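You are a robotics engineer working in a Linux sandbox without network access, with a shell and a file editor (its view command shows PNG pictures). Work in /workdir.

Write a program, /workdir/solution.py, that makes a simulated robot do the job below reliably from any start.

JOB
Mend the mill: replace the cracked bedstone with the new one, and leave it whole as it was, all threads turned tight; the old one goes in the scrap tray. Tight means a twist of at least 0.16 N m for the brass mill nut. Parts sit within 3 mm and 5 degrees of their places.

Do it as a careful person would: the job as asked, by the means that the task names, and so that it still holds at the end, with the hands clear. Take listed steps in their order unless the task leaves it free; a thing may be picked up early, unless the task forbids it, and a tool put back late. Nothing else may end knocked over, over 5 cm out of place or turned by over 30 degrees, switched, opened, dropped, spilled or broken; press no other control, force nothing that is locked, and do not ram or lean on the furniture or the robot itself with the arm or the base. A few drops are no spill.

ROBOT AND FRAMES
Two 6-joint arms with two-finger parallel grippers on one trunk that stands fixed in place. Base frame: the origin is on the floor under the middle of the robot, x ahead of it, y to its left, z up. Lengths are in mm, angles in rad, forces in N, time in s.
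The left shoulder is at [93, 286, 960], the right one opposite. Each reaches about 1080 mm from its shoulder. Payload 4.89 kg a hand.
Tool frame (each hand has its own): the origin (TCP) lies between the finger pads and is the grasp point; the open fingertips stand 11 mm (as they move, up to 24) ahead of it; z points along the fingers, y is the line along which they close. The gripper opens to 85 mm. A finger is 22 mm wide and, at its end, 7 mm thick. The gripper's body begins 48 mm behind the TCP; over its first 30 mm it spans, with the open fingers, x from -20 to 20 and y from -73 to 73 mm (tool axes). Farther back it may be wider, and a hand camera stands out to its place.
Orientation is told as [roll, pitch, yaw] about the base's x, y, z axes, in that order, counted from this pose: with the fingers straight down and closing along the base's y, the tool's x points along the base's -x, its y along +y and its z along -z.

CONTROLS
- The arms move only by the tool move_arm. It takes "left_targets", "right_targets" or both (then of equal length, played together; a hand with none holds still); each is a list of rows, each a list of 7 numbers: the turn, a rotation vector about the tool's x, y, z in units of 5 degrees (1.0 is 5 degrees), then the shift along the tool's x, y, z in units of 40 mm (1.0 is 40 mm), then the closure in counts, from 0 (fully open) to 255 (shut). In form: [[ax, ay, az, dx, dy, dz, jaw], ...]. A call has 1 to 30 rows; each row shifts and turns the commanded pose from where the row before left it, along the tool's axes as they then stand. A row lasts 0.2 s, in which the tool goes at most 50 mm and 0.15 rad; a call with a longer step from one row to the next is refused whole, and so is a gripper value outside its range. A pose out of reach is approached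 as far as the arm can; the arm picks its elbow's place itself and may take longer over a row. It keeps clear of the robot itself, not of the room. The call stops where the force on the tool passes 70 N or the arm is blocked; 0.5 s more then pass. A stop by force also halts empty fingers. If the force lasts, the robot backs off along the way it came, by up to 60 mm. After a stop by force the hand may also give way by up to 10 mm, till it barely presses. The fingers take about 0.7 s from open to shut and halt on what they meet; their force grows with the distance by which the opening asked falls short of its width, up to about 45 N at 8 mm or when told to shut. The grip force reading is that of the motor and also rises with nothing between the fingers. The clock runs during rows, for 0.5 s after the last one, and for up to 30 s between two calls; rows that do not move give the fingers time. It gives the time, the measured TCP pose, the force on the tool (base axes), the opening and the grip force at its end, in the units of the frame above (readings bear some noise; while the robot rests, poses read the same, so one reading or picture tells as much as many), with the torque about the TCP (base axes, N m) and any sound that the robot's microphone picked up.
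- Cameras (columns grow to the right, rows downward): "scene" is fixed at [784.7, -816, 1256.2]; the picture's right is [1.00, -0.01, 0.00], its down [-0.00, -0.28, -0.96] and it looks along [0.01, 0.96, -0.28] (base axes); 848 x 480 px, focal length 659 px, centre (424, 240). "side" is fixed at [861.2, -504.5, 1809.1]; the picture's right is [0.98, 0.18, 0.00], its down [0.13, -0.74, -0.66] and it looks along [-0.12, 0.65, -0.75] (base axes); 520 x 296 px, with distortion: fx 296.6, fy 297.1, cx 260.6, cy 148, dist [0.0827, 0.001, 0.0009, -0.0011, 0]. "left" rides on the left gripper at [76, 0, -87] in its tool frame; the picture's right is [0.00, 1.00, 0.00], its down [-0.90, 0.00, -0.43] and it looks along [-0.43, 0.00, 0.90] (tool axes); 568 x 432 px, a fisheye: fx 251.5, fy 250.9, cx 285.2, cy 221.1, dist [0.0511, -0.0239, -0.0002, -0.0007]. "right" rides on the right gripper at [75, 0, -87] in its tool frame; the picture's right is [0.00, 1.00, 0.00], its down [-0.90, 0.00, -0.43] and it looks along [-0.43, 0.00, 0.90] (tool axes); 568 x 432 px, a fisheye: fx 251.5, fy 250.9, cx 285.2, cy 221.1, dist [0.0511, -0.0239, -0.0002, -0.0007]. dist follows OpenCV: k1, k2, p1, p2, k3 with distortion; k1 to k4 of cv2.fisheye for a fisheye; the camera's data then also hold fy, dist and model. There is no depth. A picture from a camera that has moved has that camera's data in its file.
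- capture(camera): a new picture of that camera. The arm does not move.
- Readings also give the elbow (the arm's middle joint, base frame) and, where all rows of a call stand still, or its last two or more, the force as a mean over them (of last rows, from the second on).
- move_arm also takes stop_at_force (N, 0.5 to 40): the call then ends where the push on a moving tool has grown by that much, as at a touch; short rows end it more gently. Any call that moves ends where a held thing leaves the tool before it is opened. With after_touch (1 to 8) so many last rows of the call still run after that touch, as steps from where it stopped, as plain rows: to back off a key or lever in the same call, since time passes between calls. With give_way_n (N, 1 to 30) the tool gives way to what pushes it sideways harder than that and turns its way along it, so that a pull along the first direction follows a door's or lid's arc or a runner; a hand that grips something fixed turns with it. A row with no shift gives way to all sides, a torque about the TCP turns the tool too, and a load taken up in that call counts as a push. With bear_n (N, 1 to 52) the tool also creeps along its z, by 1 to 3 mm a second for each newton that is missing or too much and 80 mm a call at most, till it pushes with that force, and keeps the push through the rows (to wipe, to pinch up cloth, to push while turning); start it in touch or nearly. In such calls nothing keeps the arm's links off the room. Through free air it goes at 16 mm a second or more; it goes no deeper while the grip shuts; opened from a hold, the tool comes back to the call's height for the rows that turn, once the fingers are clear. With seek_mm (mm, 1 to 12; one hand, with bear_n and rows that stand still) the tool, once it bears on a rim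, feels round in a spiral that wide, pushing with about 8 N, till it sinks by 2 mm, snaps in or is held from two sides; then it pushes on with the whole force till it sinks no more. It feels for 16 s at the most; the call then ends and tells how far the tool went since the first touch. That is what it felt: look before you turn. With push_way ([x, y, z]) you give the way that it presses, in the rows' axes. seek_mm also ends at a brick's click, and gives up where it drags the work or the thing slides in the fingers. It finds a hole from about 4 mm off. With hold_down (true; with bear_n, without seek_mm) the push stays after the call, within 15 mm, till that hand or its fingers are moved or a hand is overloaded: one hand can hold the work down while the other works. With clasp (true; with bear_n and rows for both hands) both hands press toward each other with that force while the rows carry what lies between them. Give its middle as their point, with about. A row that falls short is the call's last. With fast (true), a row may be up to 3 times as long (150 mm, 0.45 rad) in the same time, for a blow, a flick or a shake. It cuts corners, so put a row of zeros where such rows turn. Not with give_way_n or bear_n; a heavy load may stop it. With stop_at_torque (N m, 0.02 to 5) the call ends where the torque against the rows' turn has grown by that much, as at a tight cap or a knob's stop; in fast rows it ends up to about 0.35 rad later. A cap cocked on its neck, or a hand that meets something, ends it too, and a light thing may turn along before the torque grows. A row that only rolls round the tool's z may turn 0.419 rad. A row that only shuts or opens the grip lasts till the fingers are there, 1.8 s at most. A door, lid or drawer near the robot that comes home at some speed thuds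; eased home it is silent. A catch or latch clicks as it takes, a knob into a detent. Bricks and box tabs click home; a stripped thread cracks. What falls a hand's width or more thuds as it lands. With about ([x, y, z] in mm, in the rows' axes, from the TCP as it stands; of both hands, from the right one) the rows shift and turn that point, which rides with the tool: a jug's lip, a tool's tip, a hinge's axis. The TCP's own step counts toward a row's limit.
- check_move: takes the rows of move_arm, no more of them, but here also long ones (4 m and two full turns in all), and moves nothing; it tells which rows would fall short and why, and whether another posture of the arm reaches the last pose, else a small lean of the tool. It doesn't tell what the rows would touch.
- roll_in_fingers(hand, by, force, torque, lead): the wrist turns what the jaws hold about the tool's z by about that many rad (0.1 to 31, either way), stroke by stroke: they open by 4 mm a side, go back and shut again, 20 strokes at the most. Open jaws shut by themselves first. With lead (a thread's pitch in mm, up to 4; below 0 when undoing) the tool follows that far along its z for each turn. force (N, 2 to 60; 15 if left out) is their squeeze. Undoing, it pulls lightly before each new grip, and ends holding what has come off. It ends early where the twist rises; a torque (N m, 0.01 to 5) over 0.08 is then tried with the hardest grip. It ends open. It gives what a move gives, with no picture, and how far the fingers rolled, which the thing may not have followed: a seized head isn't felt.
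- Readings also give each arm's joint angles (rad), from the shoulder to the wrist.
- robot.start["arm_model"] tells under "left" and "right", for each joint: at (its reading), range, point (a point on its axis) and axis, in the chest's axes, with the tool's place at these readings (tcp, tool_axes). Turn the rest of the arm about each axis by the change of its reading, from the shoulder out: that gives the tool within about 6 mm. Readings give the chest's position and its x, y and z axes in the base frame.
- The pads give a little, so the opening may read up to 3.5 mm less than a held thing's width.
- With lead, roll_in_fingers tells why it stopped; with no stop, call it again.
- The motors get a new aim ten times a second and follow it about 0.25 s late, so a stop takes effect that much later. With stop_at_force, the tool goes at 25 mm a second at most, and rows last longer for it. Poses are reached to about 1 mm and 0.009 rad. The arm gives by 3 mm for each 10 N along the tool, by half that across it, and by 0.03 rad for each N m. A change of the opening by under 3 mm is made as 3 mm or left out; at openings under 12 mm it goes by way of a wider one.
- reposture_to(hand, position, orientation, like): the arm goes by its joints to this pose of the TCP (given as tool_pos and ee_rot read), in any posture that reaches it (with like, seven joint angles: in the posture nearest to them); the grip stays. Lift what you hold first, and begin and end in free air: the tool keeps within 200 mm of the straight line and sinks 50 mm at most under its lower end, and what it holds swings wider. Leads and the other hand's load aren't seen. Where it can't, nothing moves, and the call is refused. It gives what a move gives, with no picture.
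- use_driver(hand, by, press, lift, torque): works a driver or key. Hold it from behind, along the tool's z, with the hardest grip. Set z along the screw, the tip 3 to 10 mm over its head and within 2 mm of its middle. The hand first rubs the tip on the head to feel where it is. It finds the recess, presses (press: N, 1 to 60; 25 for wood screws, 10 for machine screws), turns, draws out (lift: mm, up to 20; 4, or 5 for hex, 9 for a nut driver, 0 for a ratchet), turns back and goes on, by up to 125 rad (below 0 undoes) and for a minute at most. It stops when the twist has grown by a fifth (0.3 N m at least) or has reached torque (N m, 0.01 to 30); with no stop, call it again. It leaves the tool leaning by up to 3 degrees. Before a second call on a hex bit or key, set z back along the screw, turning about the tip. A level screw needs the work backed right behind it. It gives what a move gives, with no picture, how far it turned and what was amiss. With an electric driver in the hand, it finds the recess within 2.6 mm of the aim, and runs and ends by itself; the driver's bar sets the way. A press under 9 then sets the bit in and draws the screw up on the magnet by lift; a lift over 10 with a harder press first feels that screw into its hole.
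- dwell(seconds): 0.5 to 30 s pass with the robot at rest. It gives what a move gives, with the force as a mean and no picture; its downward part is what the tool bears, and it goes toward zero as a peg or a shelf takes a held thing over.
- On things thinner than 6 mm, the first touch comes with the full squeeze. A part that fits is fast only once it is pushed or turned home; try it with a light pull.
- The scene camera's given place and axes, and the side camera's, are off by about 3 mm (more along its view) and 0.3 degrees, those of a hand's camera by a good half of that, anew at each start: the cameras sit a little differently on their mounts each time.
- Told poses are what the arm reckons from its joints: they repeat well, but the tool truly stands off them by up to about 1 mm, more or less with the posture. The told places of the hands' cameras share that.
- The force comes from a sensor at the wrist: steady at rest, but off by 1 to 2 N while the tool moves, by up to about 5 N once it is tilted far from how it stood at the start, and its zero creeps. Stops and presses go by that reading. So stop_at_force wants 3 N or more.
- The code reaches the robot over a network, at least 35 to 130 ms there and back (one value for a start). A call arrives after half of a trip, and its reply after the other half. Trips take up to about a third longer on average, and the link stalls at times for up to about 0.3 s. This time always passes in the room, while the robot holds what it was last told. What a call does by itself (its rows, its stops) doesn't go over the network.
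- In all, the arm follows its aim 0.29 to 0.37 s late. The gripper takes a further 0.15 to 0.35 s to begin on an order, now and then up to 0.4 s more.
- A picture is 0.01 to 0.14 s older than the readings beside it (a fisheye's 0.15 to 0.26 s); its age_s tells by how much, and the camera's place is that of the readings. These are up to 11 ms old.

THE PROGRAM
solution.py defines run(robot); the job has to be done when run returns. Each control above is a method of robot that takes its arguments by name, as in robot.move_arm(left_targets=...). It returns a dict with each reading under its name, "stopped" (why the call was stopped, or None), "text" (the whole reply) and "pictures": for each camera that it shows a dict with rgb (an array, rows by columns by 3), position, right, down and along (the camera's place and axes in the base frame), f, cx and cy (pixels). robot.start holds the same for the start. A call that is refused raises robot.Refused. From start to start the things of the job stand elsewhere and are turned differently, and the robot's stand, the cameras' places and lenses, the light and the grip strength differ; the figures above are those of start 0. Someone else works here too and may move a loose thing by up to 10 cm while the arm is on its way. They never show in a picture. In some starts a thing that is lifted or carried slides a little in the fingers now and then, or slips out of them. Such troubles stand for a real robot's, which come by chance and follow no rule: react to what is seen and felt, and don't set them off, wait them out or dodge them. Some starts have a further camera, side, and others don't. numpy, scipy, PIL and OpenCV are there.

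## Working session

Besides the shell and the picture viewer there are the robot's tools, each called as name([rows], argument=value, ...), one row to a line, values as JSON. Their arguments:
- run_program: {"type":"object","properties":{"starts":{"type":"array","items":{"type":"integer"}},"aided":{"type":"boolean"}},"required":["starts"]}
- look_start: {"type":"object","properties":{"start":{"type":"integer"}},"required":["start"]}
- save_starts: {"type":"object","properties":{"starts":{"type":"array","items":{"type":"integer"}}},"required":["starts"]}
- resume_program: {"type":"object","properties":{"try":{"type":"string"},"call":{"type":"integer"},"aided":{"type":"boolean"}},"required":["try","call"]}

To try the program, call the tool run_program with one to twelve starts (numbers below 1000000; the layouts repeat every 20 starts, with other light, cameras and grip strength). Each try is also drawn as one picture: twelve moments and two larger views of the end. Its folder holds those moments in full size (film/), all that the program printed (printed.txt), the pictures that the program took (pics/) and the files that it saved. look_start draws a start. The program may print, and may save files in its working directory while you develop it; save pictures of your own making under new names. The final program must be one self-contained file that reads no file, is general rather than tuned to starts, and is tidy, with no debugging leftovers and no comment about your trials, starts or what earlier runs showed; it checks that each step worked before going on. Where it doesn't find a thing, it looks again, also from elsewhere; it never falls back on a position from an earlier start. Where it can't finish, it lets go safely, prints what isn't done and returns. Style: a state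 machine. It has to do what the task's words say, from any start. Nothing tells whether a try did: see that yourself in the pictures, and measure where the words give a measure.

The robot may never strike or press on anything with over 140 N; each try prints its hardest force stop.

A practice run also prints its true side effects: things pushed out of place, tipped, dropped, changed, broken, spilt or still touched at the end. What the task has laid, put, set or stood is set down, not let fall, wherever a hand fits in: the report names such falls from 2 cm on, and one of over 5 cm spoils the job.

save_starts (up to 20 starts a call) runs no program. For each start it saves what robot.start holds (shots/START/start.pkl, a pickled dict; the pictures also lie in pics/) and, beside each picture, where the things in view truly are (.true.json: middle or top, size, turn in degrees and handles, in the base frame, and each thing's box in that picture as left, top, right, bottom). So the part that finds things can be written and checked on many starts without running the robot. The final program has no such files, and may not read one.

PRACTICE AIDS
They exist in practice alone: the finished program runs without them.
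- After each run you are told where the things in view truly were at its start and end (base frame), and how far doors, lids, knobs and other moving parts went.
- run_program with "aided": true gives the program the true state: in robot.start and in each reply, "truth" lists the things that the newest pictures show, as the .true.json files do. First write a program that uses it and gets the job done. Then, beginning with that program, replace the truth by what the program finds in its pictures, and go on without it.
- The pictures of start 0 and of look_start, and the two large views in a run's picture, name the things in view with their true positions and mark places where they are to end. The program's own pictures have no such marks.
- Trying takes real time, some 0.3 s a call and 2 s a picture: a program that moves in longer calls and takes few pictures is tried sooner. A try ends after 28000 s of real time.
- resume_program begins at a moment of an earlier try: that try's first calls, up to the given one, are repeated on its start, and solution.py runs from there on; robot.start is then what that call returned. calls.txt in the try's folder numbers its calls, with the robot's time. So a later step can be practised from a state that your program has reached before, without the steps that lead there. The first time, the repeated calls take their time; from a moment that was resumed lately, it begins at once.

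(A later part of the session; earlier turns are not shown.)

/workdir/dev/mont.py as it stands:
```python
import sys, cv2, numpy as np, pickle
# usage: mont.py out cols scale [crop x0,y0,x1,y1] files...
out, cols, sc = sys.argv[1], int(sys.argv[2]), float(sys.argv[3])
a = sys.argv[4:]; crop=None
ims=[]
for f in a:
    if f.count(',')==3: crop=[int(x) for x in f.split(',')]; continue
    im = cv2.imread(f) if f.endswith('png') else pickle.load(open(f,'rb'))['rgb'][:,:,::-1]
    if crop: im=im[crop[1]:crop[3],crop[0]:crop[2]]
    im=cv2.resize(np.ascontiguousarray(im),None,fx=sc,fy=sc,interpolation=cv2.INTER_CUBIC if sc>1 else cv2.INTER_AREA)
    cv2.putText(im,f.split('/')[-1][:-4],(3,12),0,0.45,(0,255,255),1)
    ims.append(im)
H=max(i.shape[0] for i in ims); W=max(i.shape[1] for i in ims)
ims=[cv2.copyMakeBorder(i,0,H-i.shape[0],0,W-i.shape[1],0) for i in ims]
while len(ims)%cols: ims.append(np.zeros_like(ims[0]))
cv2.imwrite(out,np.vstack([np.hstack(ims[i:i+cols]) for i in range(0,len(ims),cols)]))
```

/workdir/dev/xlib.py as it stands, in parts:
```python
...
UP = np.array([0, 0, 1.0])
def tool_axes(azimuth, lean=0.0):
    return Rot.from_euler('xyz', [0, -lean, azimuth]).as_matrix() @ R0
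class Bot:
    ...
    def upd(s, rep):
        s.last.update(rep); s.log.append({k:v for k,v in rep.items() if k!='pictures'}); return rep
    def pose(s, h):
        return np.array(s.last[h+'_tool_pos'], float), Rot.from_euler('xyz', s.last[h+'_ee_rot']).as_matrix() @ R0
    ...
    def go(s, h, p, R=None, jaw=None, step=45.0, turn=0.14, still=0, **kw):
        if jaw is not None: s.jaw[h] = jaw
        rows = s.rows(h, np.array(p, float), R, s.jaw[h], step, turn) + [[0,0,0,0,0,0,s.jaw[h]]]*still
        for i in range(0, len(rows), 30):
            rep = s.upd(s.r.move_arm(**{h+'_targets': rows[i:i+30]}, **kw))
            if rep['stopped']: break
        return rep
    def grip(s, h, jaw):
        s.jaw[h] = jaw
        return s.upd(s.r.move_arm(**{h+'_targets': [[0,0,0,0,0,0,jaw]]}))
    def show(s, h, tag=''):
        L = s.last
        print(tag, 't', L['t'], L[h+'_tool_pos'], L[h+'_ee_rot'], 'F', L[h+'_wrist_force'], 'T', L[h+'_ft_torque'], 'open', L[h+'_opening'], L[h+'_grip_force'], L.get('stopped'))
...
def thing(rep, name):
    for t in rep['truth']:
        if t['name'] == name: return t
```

View /workdir/v/m.png

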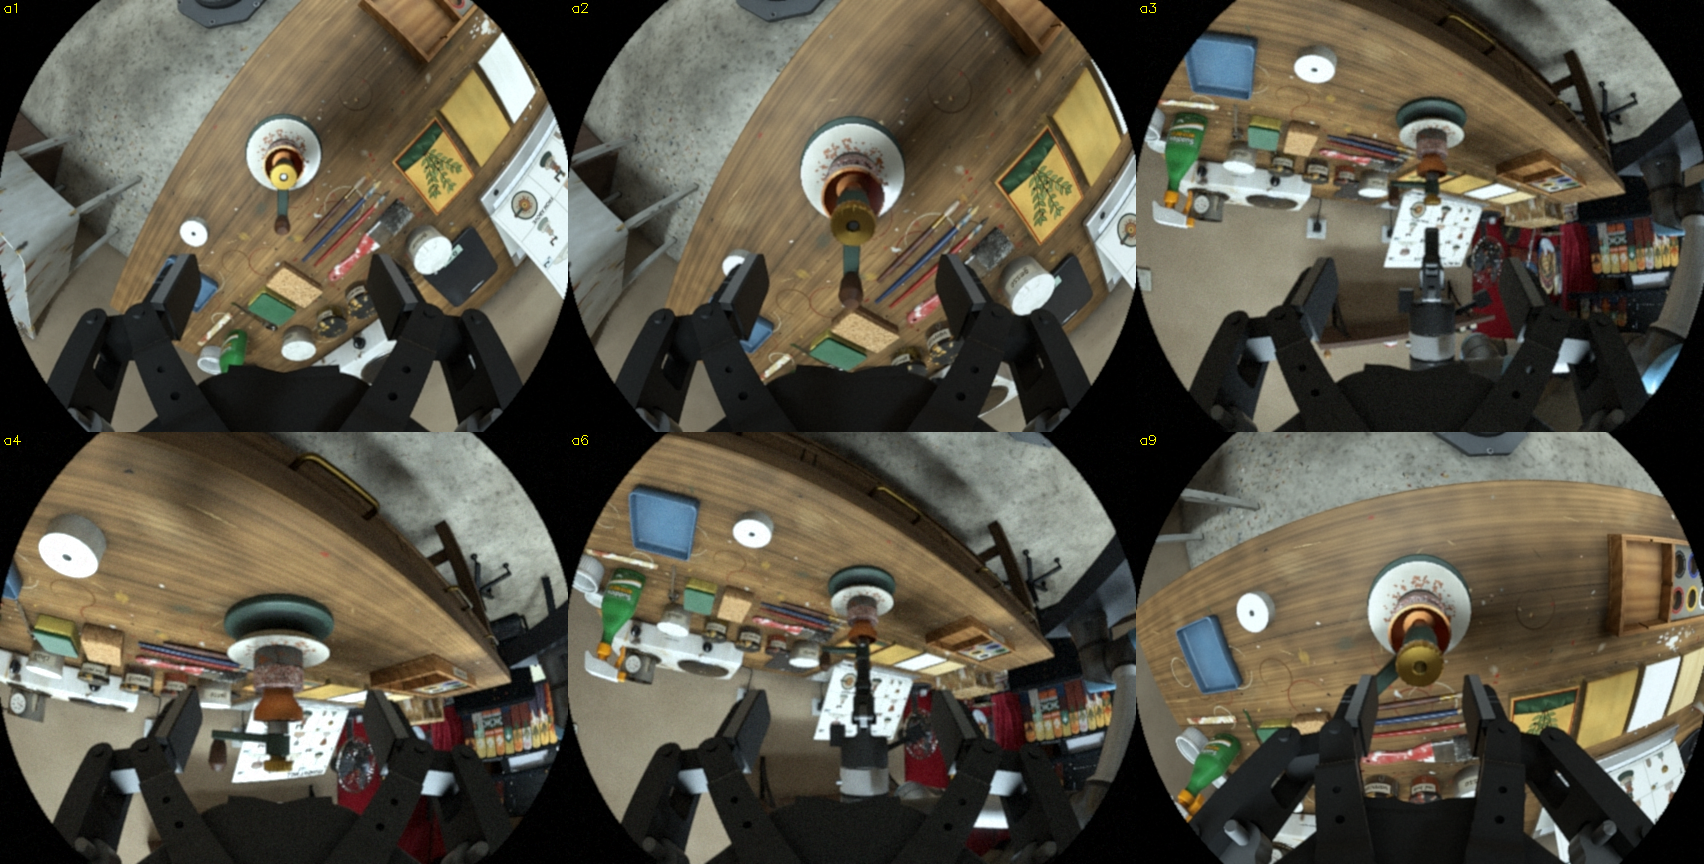

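```bash
cd /workdir; cat > dev/cam.py <<'EOF'
import numpy as np, cv2, pickle, json
def load(f):
    if f.endswith('pkl'): return pickle.load(open(f,'rb'))
    d=json.load(open(f[:-4]+'.json')); d['rgb']=cv2.imread(f)[:,:,::-1].copy()
    for k in ('position','right','down','along'): d[k]=np.array(d[k])
    return d
def project(c, P):
    d=np.asarray(P,float)-c['position']
    x,y,z=d@c['right'],d@c['down'],d@c['along']
    m=c.get('model'); k=c.get('dist')
    if m=='fisheye':
        r=np.hypot(x,y)+1e-9; th=np.arctan2(r,z); t2=th*th
        s=th*(1+t2*(k[0]+t2*(k[1]+t2*(k[2]+t2*k[3]))))/r
        u,v=x*s,y*s
    else:
        u,v=x/z,y/z
        if m=='radial':
            r2=u*u+v*v; g=1+r2*(k[0]+r2*(k[1]+r2*k[4]))
            u,v=u*g+2*k[2]*u*v+k[3]*(r2+2*u*u), v*g+k[2]*(r2+2*v*v)+2*k[3]*u*v
    return np.stack([c['cx']+c['f']*u, c['cy']+c.get('fy',c['f'])*v],-1)
def plane(c,o,ex,ey,xr,yr,s,grid=10,gamma=1.0):
    xs=np.arange(xr[0],xr[1],1/s); ys=np.arange(yr[1],yr[0],-1/s)
    P=np.array(o)+xs[None,:,None]*np.array(ex)+ys[:,None,None]*np.array(ey)
    uv=project(c,P).astype(np.float32)
    im=cv2.remap(np.ascontiguousarray(c['rgb'][:,:,::-1]),uv[...,0],uv[...,1],cv2.INTER_CUBIC)
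    im=(255*(im/255.)**gamma).astype(np.uint8)
    if grid:
        for x in range(-(-xr[0]//grid)*grid,xr[1],grid):
            for y in range(-(-yr[0]//grid)*grid,yr[1],grid):
                cv2.circle(im,(int((x-xr[0])*s),int((yr[1]-y)*s)),1,(255,0,255),-1)
            if x%(2*grid)==0: cv2.putText(im,str(x),(int((x-xr[0])*s)-8,im.shape[0]-3),0,0.35,(0,255,255),1)
        for y in range(-(-yr[0]//grid)*grid,yr[1],grid):
            if y%(2*grid)==0: cv2.putText(im,str(y),(0,int((yr[1]-y)*s)+3),0,0.35,(0,255,255),1)
    return im
def side(c,m,xr,yr,s,**k):
    d=np.array([m[0],m[1],0])-c['position']; d[2]=0; d/=np.linalg.norm(d)
    return plane(c,[m[0],m[1],0],[d[1],-d[0],0],[0,0,1],xr,yr,s,**k)
EOF
cd runs/002_start0; python3 -c "
import sys; sys.path.insert(0,'../../dev')
from cam import *
a=side(load('a4.pkl'),(750,206),(-80,90),(790,990),4.5,gamma=0.7)
c=load('a3.pkl'); print(load('a4.pkl')['position'],c['position'],c['state']['left_tool_pos'])
b=plane(c,[750.3,205.1,1029.5],[np.cos(-.11),np.sin(-.11),0],[0,0,1],(-130,70),(-30,270),3,gamma=0.5)
cv2.imwrite('../../v/m.png',np.hstack([a,b]))
"
```

```text
[700.4 -57.9 939.2] [ 701.4 -196.3 1069.5] [750.3, 205.3, 1029.7]
```

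View /workdir/v/m.png

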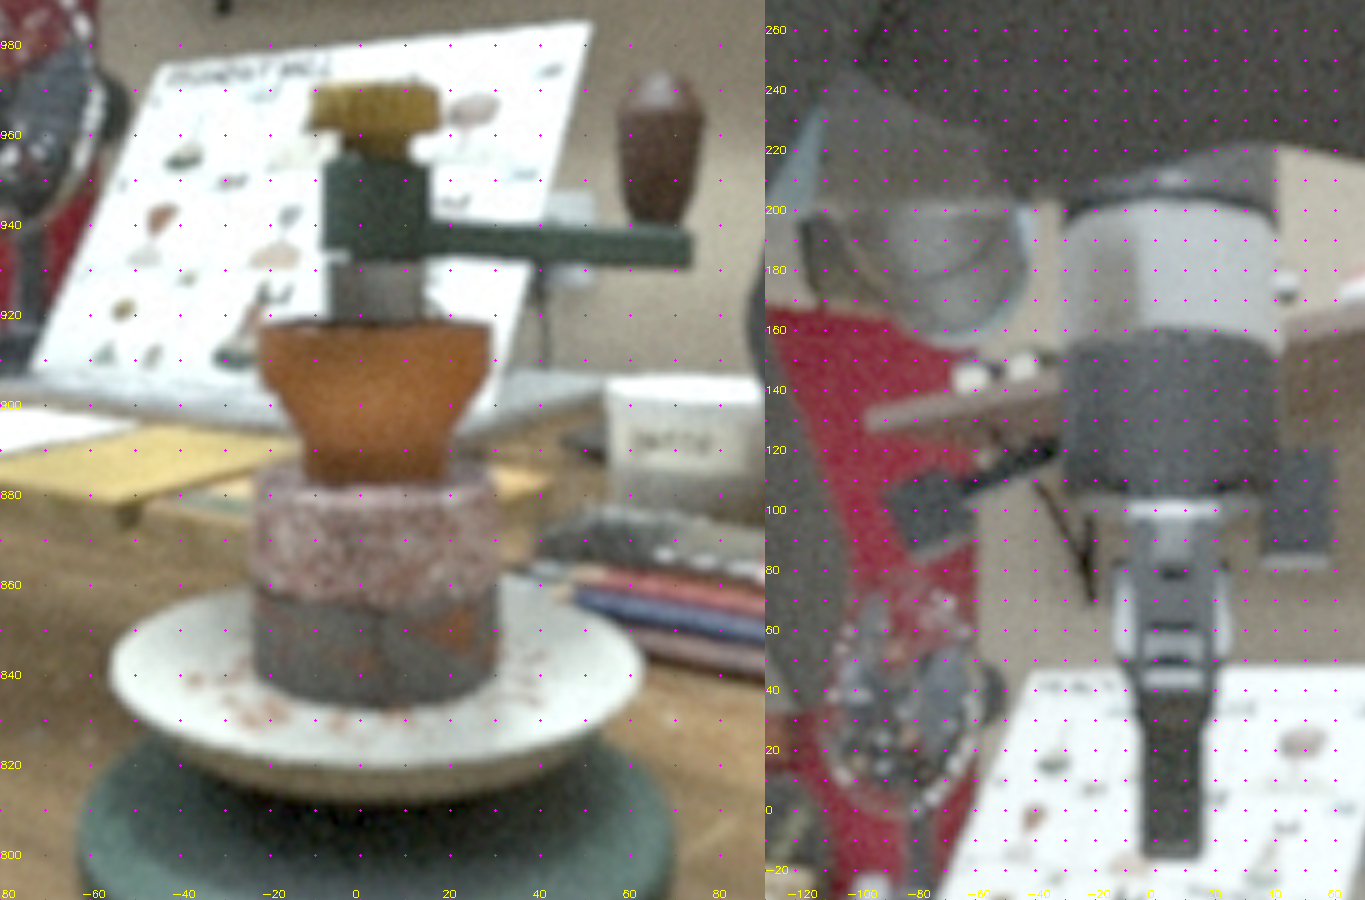

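```bash
cd /workdir/runs/002_start0; python3 ../../dev/mont.py ../../v/m.png 3 2.5 195,110,385,330 a2.pkl a9.pkl 195,170,385,390 a8_2.pkl; python3 -c "
import cv2
a=cv2.imread('../../v/m.png'); b=cv2.imread('../../shots/1/pics/000_scene.png')[0:180,400:560]; c=cv2.imread('../../shots/12/pics/000_scene.png')[0:190,400:560]
import numpy as np
b=cv2.resize((255*(b/255.)**0.5).astype('uint8'),(400,450));c=cv2.resize((255*(c/255.)**0.5).astype('uint8'),(400,450))
d=cv2.resize((255*(cv2.imread('../../shots/18/pics/000_scene.png')[0:190,600:848]/255.)**0.5).astype('uint8'),(a.shape[1]-800,450))
cv2.imwrite('../../v/m.png',np.vstack([a,np.hstack([b,c,d])]))"
```

```text
(no output)
```

View /workdir/v/m.png

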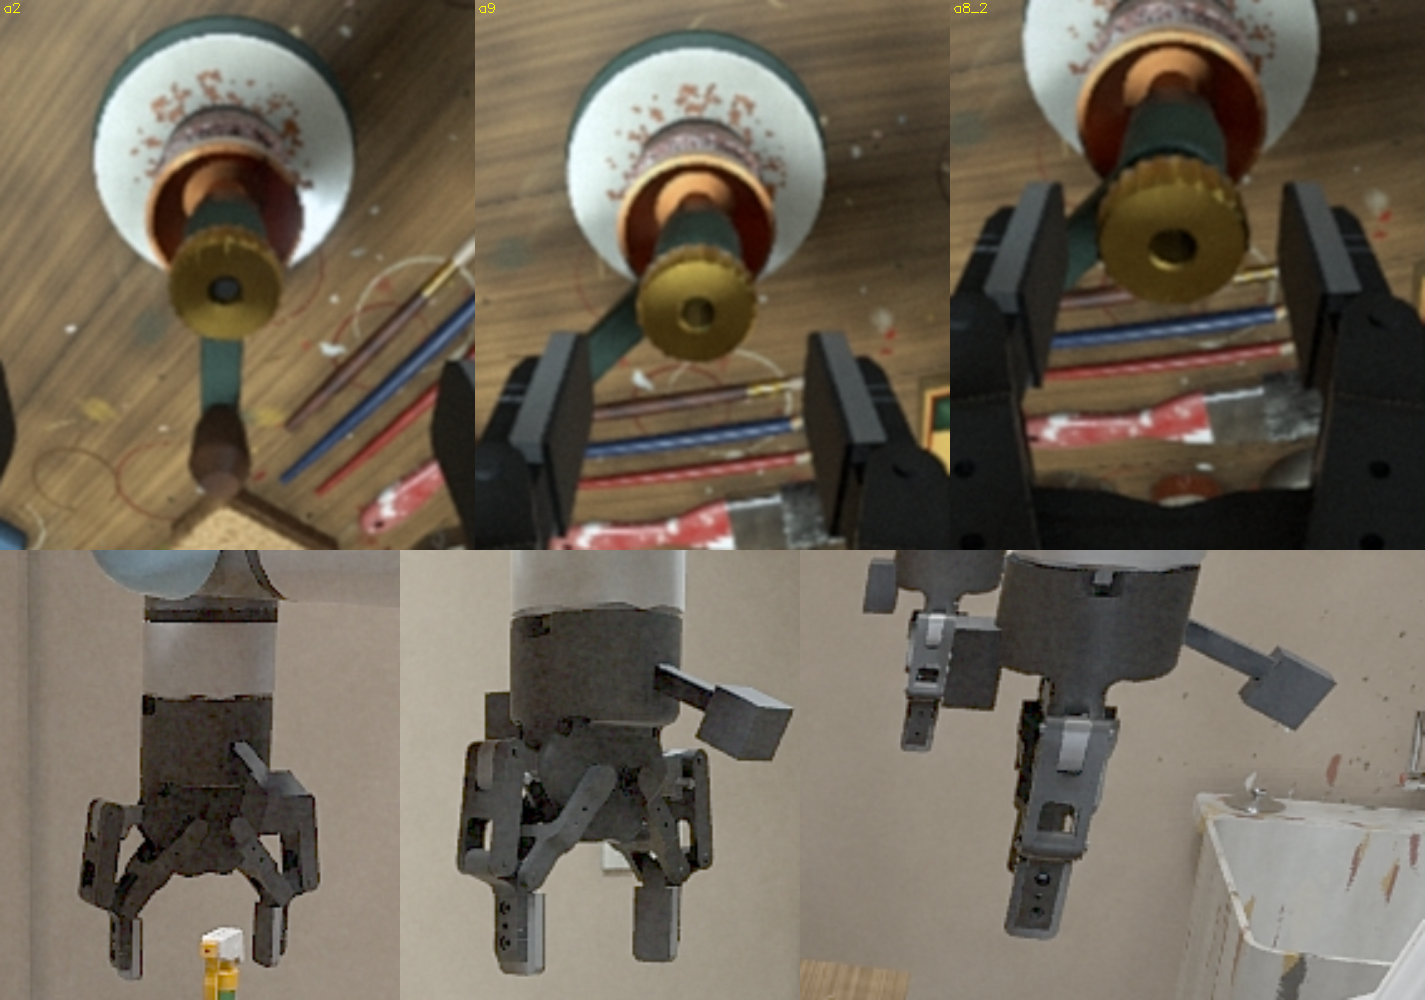

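```bash
cd /workdir/runs/002_start0; python3 -c "
import sys; sys.path.insert(0,'../../dev')
from cam import *
import glob
ex=np.array([1,-1,0])/2**.5; ey=np.array([1,1,0])/2**.5
o=np.array([438,523,800.])
ims=[plane(load(f),o,ex,ey,(-200,1150),(-200,400),1.2,grid=50) for f in ('a9.pkl','a3.pkl')]
cv2.imwrite('../../v/m.png',np.vstack(ims))
case={0:(438,523),1:(332,629),2:(368,594),3:(580,160),6:(438,523),7:(438,594),9:(474,629),10:(403,700),12:(630,110),13:(403,700),14:(403,629),15:(368,594),19:(332,629)}
for s in range(20):
    T={}
    for f in glob.glob(f'../../shots/{s}/pics/*.true.json'):
        for t in json.load(open(f))['things']: T[t['name']]=t
    if s not in case: continue
    e1,e2=(ex,ey) if T['beech paint case']['yaw']==-45 else (np.array([0,-1,0]),np.array([1,0,0]))
    o=np.array([*case[s],0])
    f=lambda p:[int((np.array(p)-o)@e1),int((np.array(p)-o)@e2)]
    print(s,'mill',f(T['green mill']['centre']),'stone',f(T['bedstone']['centre']),'tray',f(T['scrap']['top']),'robot',f([60,420,0]),f([60,-420,0]))
"
```

```text
0 mill [444, -3] stone [673, -46] tray [815, 0] robot [-194, -340] [399, -934]
1 mill [571, 11] stone [704, 60] tray [815, 0] robot [-44, -340] [549, -934]
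2 mill [489, -38] stone [630, -57] tray [814, 0] robot [-94, -340] [499, -934]
3 mill [468, -21] stone [678, -22] tray [815, 0] robot [-260, -520] [580, -520]
6 mill [479, 2] stone [676, -12] tray [815, 0] robot [-194, -340] [399, -934]
7 mill [445, -1] stone [665, 6] tray [815, 0] robot [-144, -390] [449, -984]
9 mill [423, 4] stone [611, -26] tray [814, 0] robot [-144, -440] [449, -1034]
10 mill [472, -4] stone [601, -95] tray [775, -6] robot [-44, -440] [549, -1034]
12 mill [369, -8] stone [695, -17] tray [815, 0] robot [-310, -570] [530, -570]
13 mill [412, -10] stone [563, -28] tray [814, 0] robot [-44, -440] [549, -1034]
14 mill [519, -4] stone [697, -44] tray [814, 0] robot [-94, -390] [499, -984]
15 mill [477, 16] stone [666, -106] tray [773, -5] robot [-94, -340] [499, -934]
19 mill [465, 19] stone [614, -54] tray [765, -22] robot [-44, -340] [549, -934]
```

View /workdir/v/m.png

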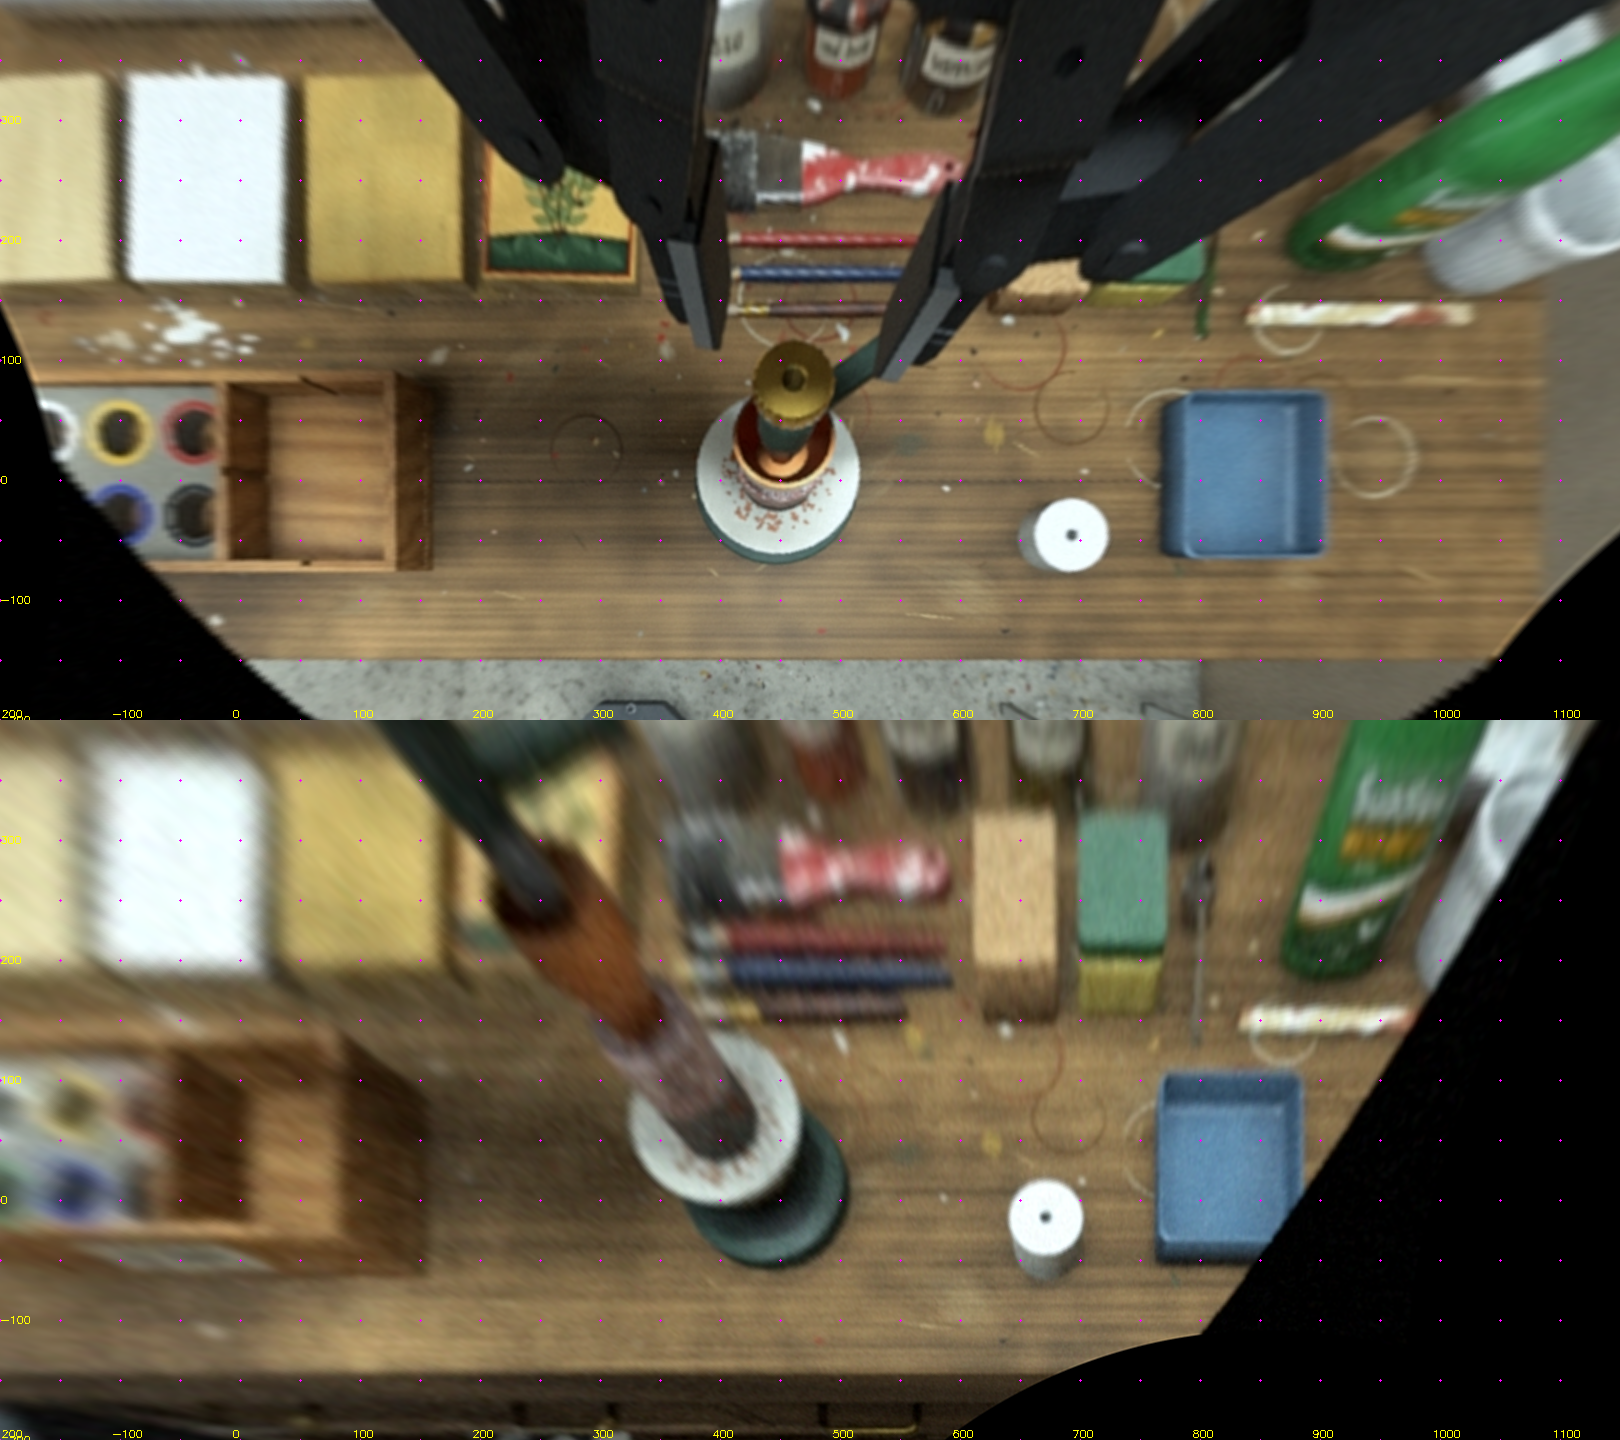

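```bash
cd /workdir/dev && cat > e2.py <<'EOF'
import time
def counts(w): return float(np.clip(255*(1-w/85.3),0,255))
def tip(w): return 11+57.15*(math.sqrt(1-((w/2-5.2)/57.15)**2)-0.7555)
PARTS={'brass mill nut':(30,155,3,0),'green crank':(25,132,4,0),'steel collar':(24,118,3,0),'copper hopper':(54,84,22,0),
       'red runner stone':(56,62,19,43),'cracked bedstone':(56,40,20,43),'bedstone':(56,40,20,43)}
def grasp_pose(name, base, az, lean=None):
    w,_,gz,ln=PARTS[name]
    if lean is not None: ln=lean
    R=tool_axes(az,math.radians(ln))
    if ln==0: return base+UP*(gz+tip(w)),R
    return base+UP*gz-8*R[:,2],R
def run(robot):
    t0=time.time()
    b = Bot(robot)
    m = np.array(thing(robot.start, 'green mill')['centre'][:2]+[800.0])
    h='left' if m[1]>0 else 'right'; sg=1 if h=='left' else -1
    e1=np.array([1,-1,0])/2**.5 if sg>0 else np.array([0,-1.,0]); e2=np.cross(UP,e1)
    def radial(p,s=sg):
        d=p[:2]-[60,420*s]; return math.atan2(d[1],d[0])+s*math.asin(134/np.linalg.norm(d))
    known={t['name']:t for t in robot.start['truth']}
    def tr(*names):
        for t in b.last.get('truth') or []: known[t['name']]=t
        print('   ',[(n.split()[-1],known[n].get('centre',known[n].get('top')),known[n]['yaw'],known[n].get('tilt')) for n in names])
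    def snap(name):
        d=b.snap(h,name); b.last['truth']=d['truth']
    def at(n):
        tr(n); return np.array(known[n]['centre'][:2]+[800.0])
    def extra(rep): print('   ',rep['stopped'],'|',rep['text'].split('chest axes')[-1].split('\n',1)[1:], rep['text'].split('t: ')[0][:200])
    az=radial(m); u=np.array([math.cos(az),math.sin(az),0])
    for i,s in enumerate((-160,160)):
        b.go(h,m+e1*s+UP*330,tool_axes(az)); snap('s%d'%i)
    m=at('green mill')
    b.go(h,m+UP*205,tool_axes(az,0.75)); snap('c0')
    b.go(h,m+UP*220,tool_axes(az)); snap('c1')
    b.go(h,m+UP*220,tool_axes(az+2.1),turn=0.14); snap('c2')
    b.go(h,m+UP*220,tool_axes(az),turn=0.14)
    b.go(h,m+UP*220,tool_axes(az-2.1),turn=0.14); snap('c3')
    m=at('green mill')
    b.go(h,m+UP*205,jaw=255); b.show(h,'over')
    rep=b.go(h,m+UP*185,step=2,stop_at_force=4); b.show(h,'touch'); extra(rep)
    b.go(h,m+UP*205); b.go(h,m+UP*205,jaw=counts(44),still=2)
    b.go(h,m+UP*182,step=15); b.go(h,m+UP*182); b.show(h,'at nut')
    def rows(r,**k): return b.upd(robot.move_arm(**{h+'_targets':r},**k))
    def roll(a,dz,jaw):
        n=math.ceil(abs(a)/0.41); return [[0,0,a/n/math.radians(5),0,0,dz/n/40,jaw]]*n
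    shut,opn=counts(20),counts(40)
    rows(roll(-(2.1+2.75),0,opn)); b.show(h,'wound'); print(b.last[h+'_joint angles'])
    total=0
    for k in range(10):
        b.grip(h,shut); b.show(h,'grip')
        # tool z points down: undoing is a negative roll
        if k==0:
            rows(roll(5.5,0,opn)*0+[[0,0,0,0,0,0,opn]]); rows(roll(5.5,0,opn)); b.grip(h,shut); b.show(h,'grip0')
            rows(roll(-0.4,-0.08,shut)); b.show(h,' first'); rows(roll(-2.35,-0.47,shut)); b.show(h,' half'); rows(roll(-2.75,-0.55,shut))
        else: rows(roll(-5.5,-1.09,shut))
        total+=5.5; b.show(h,' turned %.1f'%total)
        f0=b.last[h+'_wrist_force'][2]
        rows([[0,0,0,0,0,-1.5/40,shut]]); b.show(h,' pull'); tr('brass mill nut','green mill','green crank')
        if b.last[h+'_wrist_force'][2]>-1.5 and k>2:
            rows([[0,0,0,0,0,-1.5/40,shut]]); b.show(h,' pull2')
            if b.last[h+'_wrist_force'][2]>-1.5: break
            rows([[0,0,0,0,0,1.5/40,shut]])
        rows([[0,0,0,0,0,1.5/40,shut]]); b.grip(h,opn); rows(roll(5.5,0,opn))
    spots={'brass mill nut':(120,85),'green crank':(-120,75),'steel collar':(-10,-115),'copper hopper':(-190,0),'red runner stone':(-130,-80)}
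    spots={n:m+e1*a+e2*c for n,(a,c) in spots.items()}
    crank_yaw=math.radians(known['green crank']['yaw']); caz=crank_yaw+(math.pi if math.cos(crank_yaw-az)<-0.2 else 0)
    def setdown(n,base,a,lean=None):
        p,R=grasp_pose(n,base,a,lean)
        b.go(h,[p[0],p[1],b.pose(h)[0][2]],R); b.go(h,p+UP*10,step=35)
        rep=b.go(h,p-UP*5,step=2.5,stop_at_force=4); b.show(h,'down '+n+' want %.1f'%p[2]); extra(rep)
        b.grip(h,counts(PARTS[n][0]+16)); b.go(h,p+UP*50); snap('put_'+n.split()[-1]); tr(n,'green mill')
    def lift(n):
        p,R=b.pose(h); top=p+UP*(168+15-PARTS[n][1])
        rep=b.go(h,top,step=5,stop_at_force=8); b.show(h,'lifted '+n); extra(rep); snap('off_'+n.split()[0]+n.split()[-1]); tr(n,'green mill')
    b.go(h,b.pose(h)[0]+UP*25,step=5,stop_at_force=8); b.show(h,'nut up')
    q=b.last[h+'_joint angles'][6]
    rows(roll(2.75,0,shut)); snap('off_nut'); tr('brass mill nut')
    setdown('brass mill nut',spots['brass mill nut'],az)
    for n in ('green crank','steel collar','copper hopper','red runner stone','cracked bedstone'):
        a=caz if 'crank' in n else az
        m=at('green mill')
        p,R=grasp_pose(n,m+UP*PARTS[n][1],a)
        c=b.pose(h)[0]; b.go(h,[c[0],c[1],1020]); b.go(h,[p[0],p[1],1020],R,jaw=counts(PARTS[n][0]+16)); snap('pre_'+n.split()[0]+n.split()[-1])
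        b.go(h,p+UP*15,step=30); rep=b.go(h,p,step=5,stop_at_force=6); b.show(h,'at '+n); b.go(h,p)
        b.grip(h,counts(PARTS[n][0]-10)); b.show(h,'gripped'); lift(n)
        if n in spots: setdown(n,spots[n],a)
        else:
            tr('scrap'); t=np.array(known['scrap']['top']); d=t-[60,420*sg,804]; d/=np.linalg.norm(d)
            if np.linalg.norm(t[:2]-[60,420*sg])>1030: t=t-d*22
            setdown(n,t,radial(t))
    for k,n in enumerate(('bedstone','red runner stone','copper hopper','steel collar','green crank','brass mill nut')):
        a=caz if 'crank' in n else az
        s=at(n)
        if 'crank' in n: y=math.radians(known[n]['yaw']); s=s-31*np.array([math.cos(y),math.sin(y),0])
        p,R=grasp_pose(n,s,radial(s) if k==0 else a)
        c=b.pose(h)[0]; b.go(h,[c[0],c[1],1020]); b.go(h,[p[0],p[1],1020],R,jaw=counts(PARTS[n][0]+16)); b.go(h,p+UP*60); snap('see_'+n.split()[-1])
        s2=at(n)
        if 'crank' not in n and np.linalg.norm(s2-s)>2:
            print('MOVED',s,s2); p,R=grasp_pose(n,s2,radial(s2) if k==0 else a); b.go(h,p+UP*60,R)
        b.go(h,p,step=15); b.go(h,p); b.grip(h,counts(PARTS[n][0]-10)); b.show(h,'gripped '+n); tr(n)
        m=at('green mill')
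        g,R=grasp_pose(n,m+UP*168,a)
        b.go(h,[p[0],p[1],g[2]+15]); b.go(h,g+UP*15,R); b.go(h,g+UP*15,R); snap('on_'+n.split()[-1]); tr(n,'green mill'); b.show(h,'hover')
        if b.last[h+'_opening']<PARTS[n][0]-6: print('LOST'); b.snap('scene','lost'); return
        if k in (1,3):
            for off in (3.0,2.0,1.2):
                o=R[:,1]*off
                b.go(h,g+o+UP*3); b.go(h,g+o+UP*3); rep=b.go(h,g+o-UP*10,step=1.5,stop_at_force=4); b.show(h,'try off %.1f dz %.1f'%(off,b.pose(h)[0][2]-g[2])); tr(n,'green mill')
                if off==3.0:
                    way=(b.pose(h)[1].T@-UP).tolist()
                    rep=rows([[0,0,0,0,0,0,b.jaw[h]]]*3,bear_n=8,seek_mm=5,push_way=way); b.show(h,'seek dz %.1f'%(b.pose(h)[0][2]-g[2])); extra(rep); tr(n,'green mill')
                c=b.pose(h)[0]; b.go(h,[c[0],c[1],g[2]+4],step=10)
            b.go(h,g+UP*4)
        else: b.go(h,g+UP*4)
        p,_=grasp_pose(n,m+UP*PARTS[n][1],a)
        rep=b.go(h,g-UP*10,step=1.5,stop_at_force=4); b.show(h,'enter dz %.1f'%(b.pose(h)[0][2]-g[2])); extra(rep)
        if rep['stopped'] and b.pose(h)[0][2]-g[2]>-3:
            way=(b.pose(h)[1].T@-UP).tolist()
            rep=rows([[0,0,0,0,0,0,b.jaw[h]]]*3,bear_n=8,seek_mm=5,push_way=way); b.show(h,'seek dz %.1f'%(b.pose(h)[0][2]-g[2])); extra(rep)
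        if 'nut' in n: break
        c=b.pose(h)[0]
        rep=b.go(h,[c[0],c[1],p[2]-4],step=4,stop_at_force=5); b.show(h,'seated want %.1f'%p[2]); extra(rep); tr(n,'green mill')
        b.grip(h,counts(PARTS[n][0]+16)); b.go(h,[c[0],c[1],1020],step=30); snap('done_'+n.split()[-1]); tr(n,'green mill')
    tr('brass mill nut'); b.jaw[h]=shut
    rep=rows(roll(-2.75,0,shut),bear_n=4); b.show(h,'back turn'); tr('brass mill nut')
    for k in range(10):
        rep=rows(roll(5.5,1.09,shut),stop_at_torque=0.12,**({'bear_n':4} if k<2 else {})); b.show(h,'screw'); extra(rep); tr('brass mill nut','green mill','green crank')
        if rep['stopped']: break
        b.grip(h,opn); rows(roll(-5.5,0,opn)); b.grip(h,shut)
    for k in range(6):
        if abs(b.last[h+'_ft_torque'][2])>0.24: break
        rows(roll(0.05,0,shut)); b.show(h,'more'); tr('brass mill nut','green mill','green crank')
    b.grip(h,opn); b.go(h,b.pose(h)[0]+UP*50); snap('end'); tr('brass mill nut','green mill','green crank')
    print('wall',time.time()-t0)
EOF
python3 - <<'EOF'
import re
s=open('/workdir/dev/e2.py').read()
# wind the wrist so that undoing strokes start at the clockwise end
s=s.replace("rows(roll(-(2.1+2.75),0,opn)); b.show(h,'wound')","rows(roll(2.75-2.1,0,opn)); b.show(h,'wound')")
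s=s.replace("            rows(roll(5.5,0,opn)*0+[[0,0,0,0,0,0,opn]]); rows(roll(5.5,0,opn)); b.grip(h,shut); b.show(h,'grip0')\n","")
open('/workdir/dev/e2.py','w').write(s)
EOF
cat xlib.py e2.py > ../solution.py; python3 -m py_compile ../solution.py
```

```text
(no output)
```

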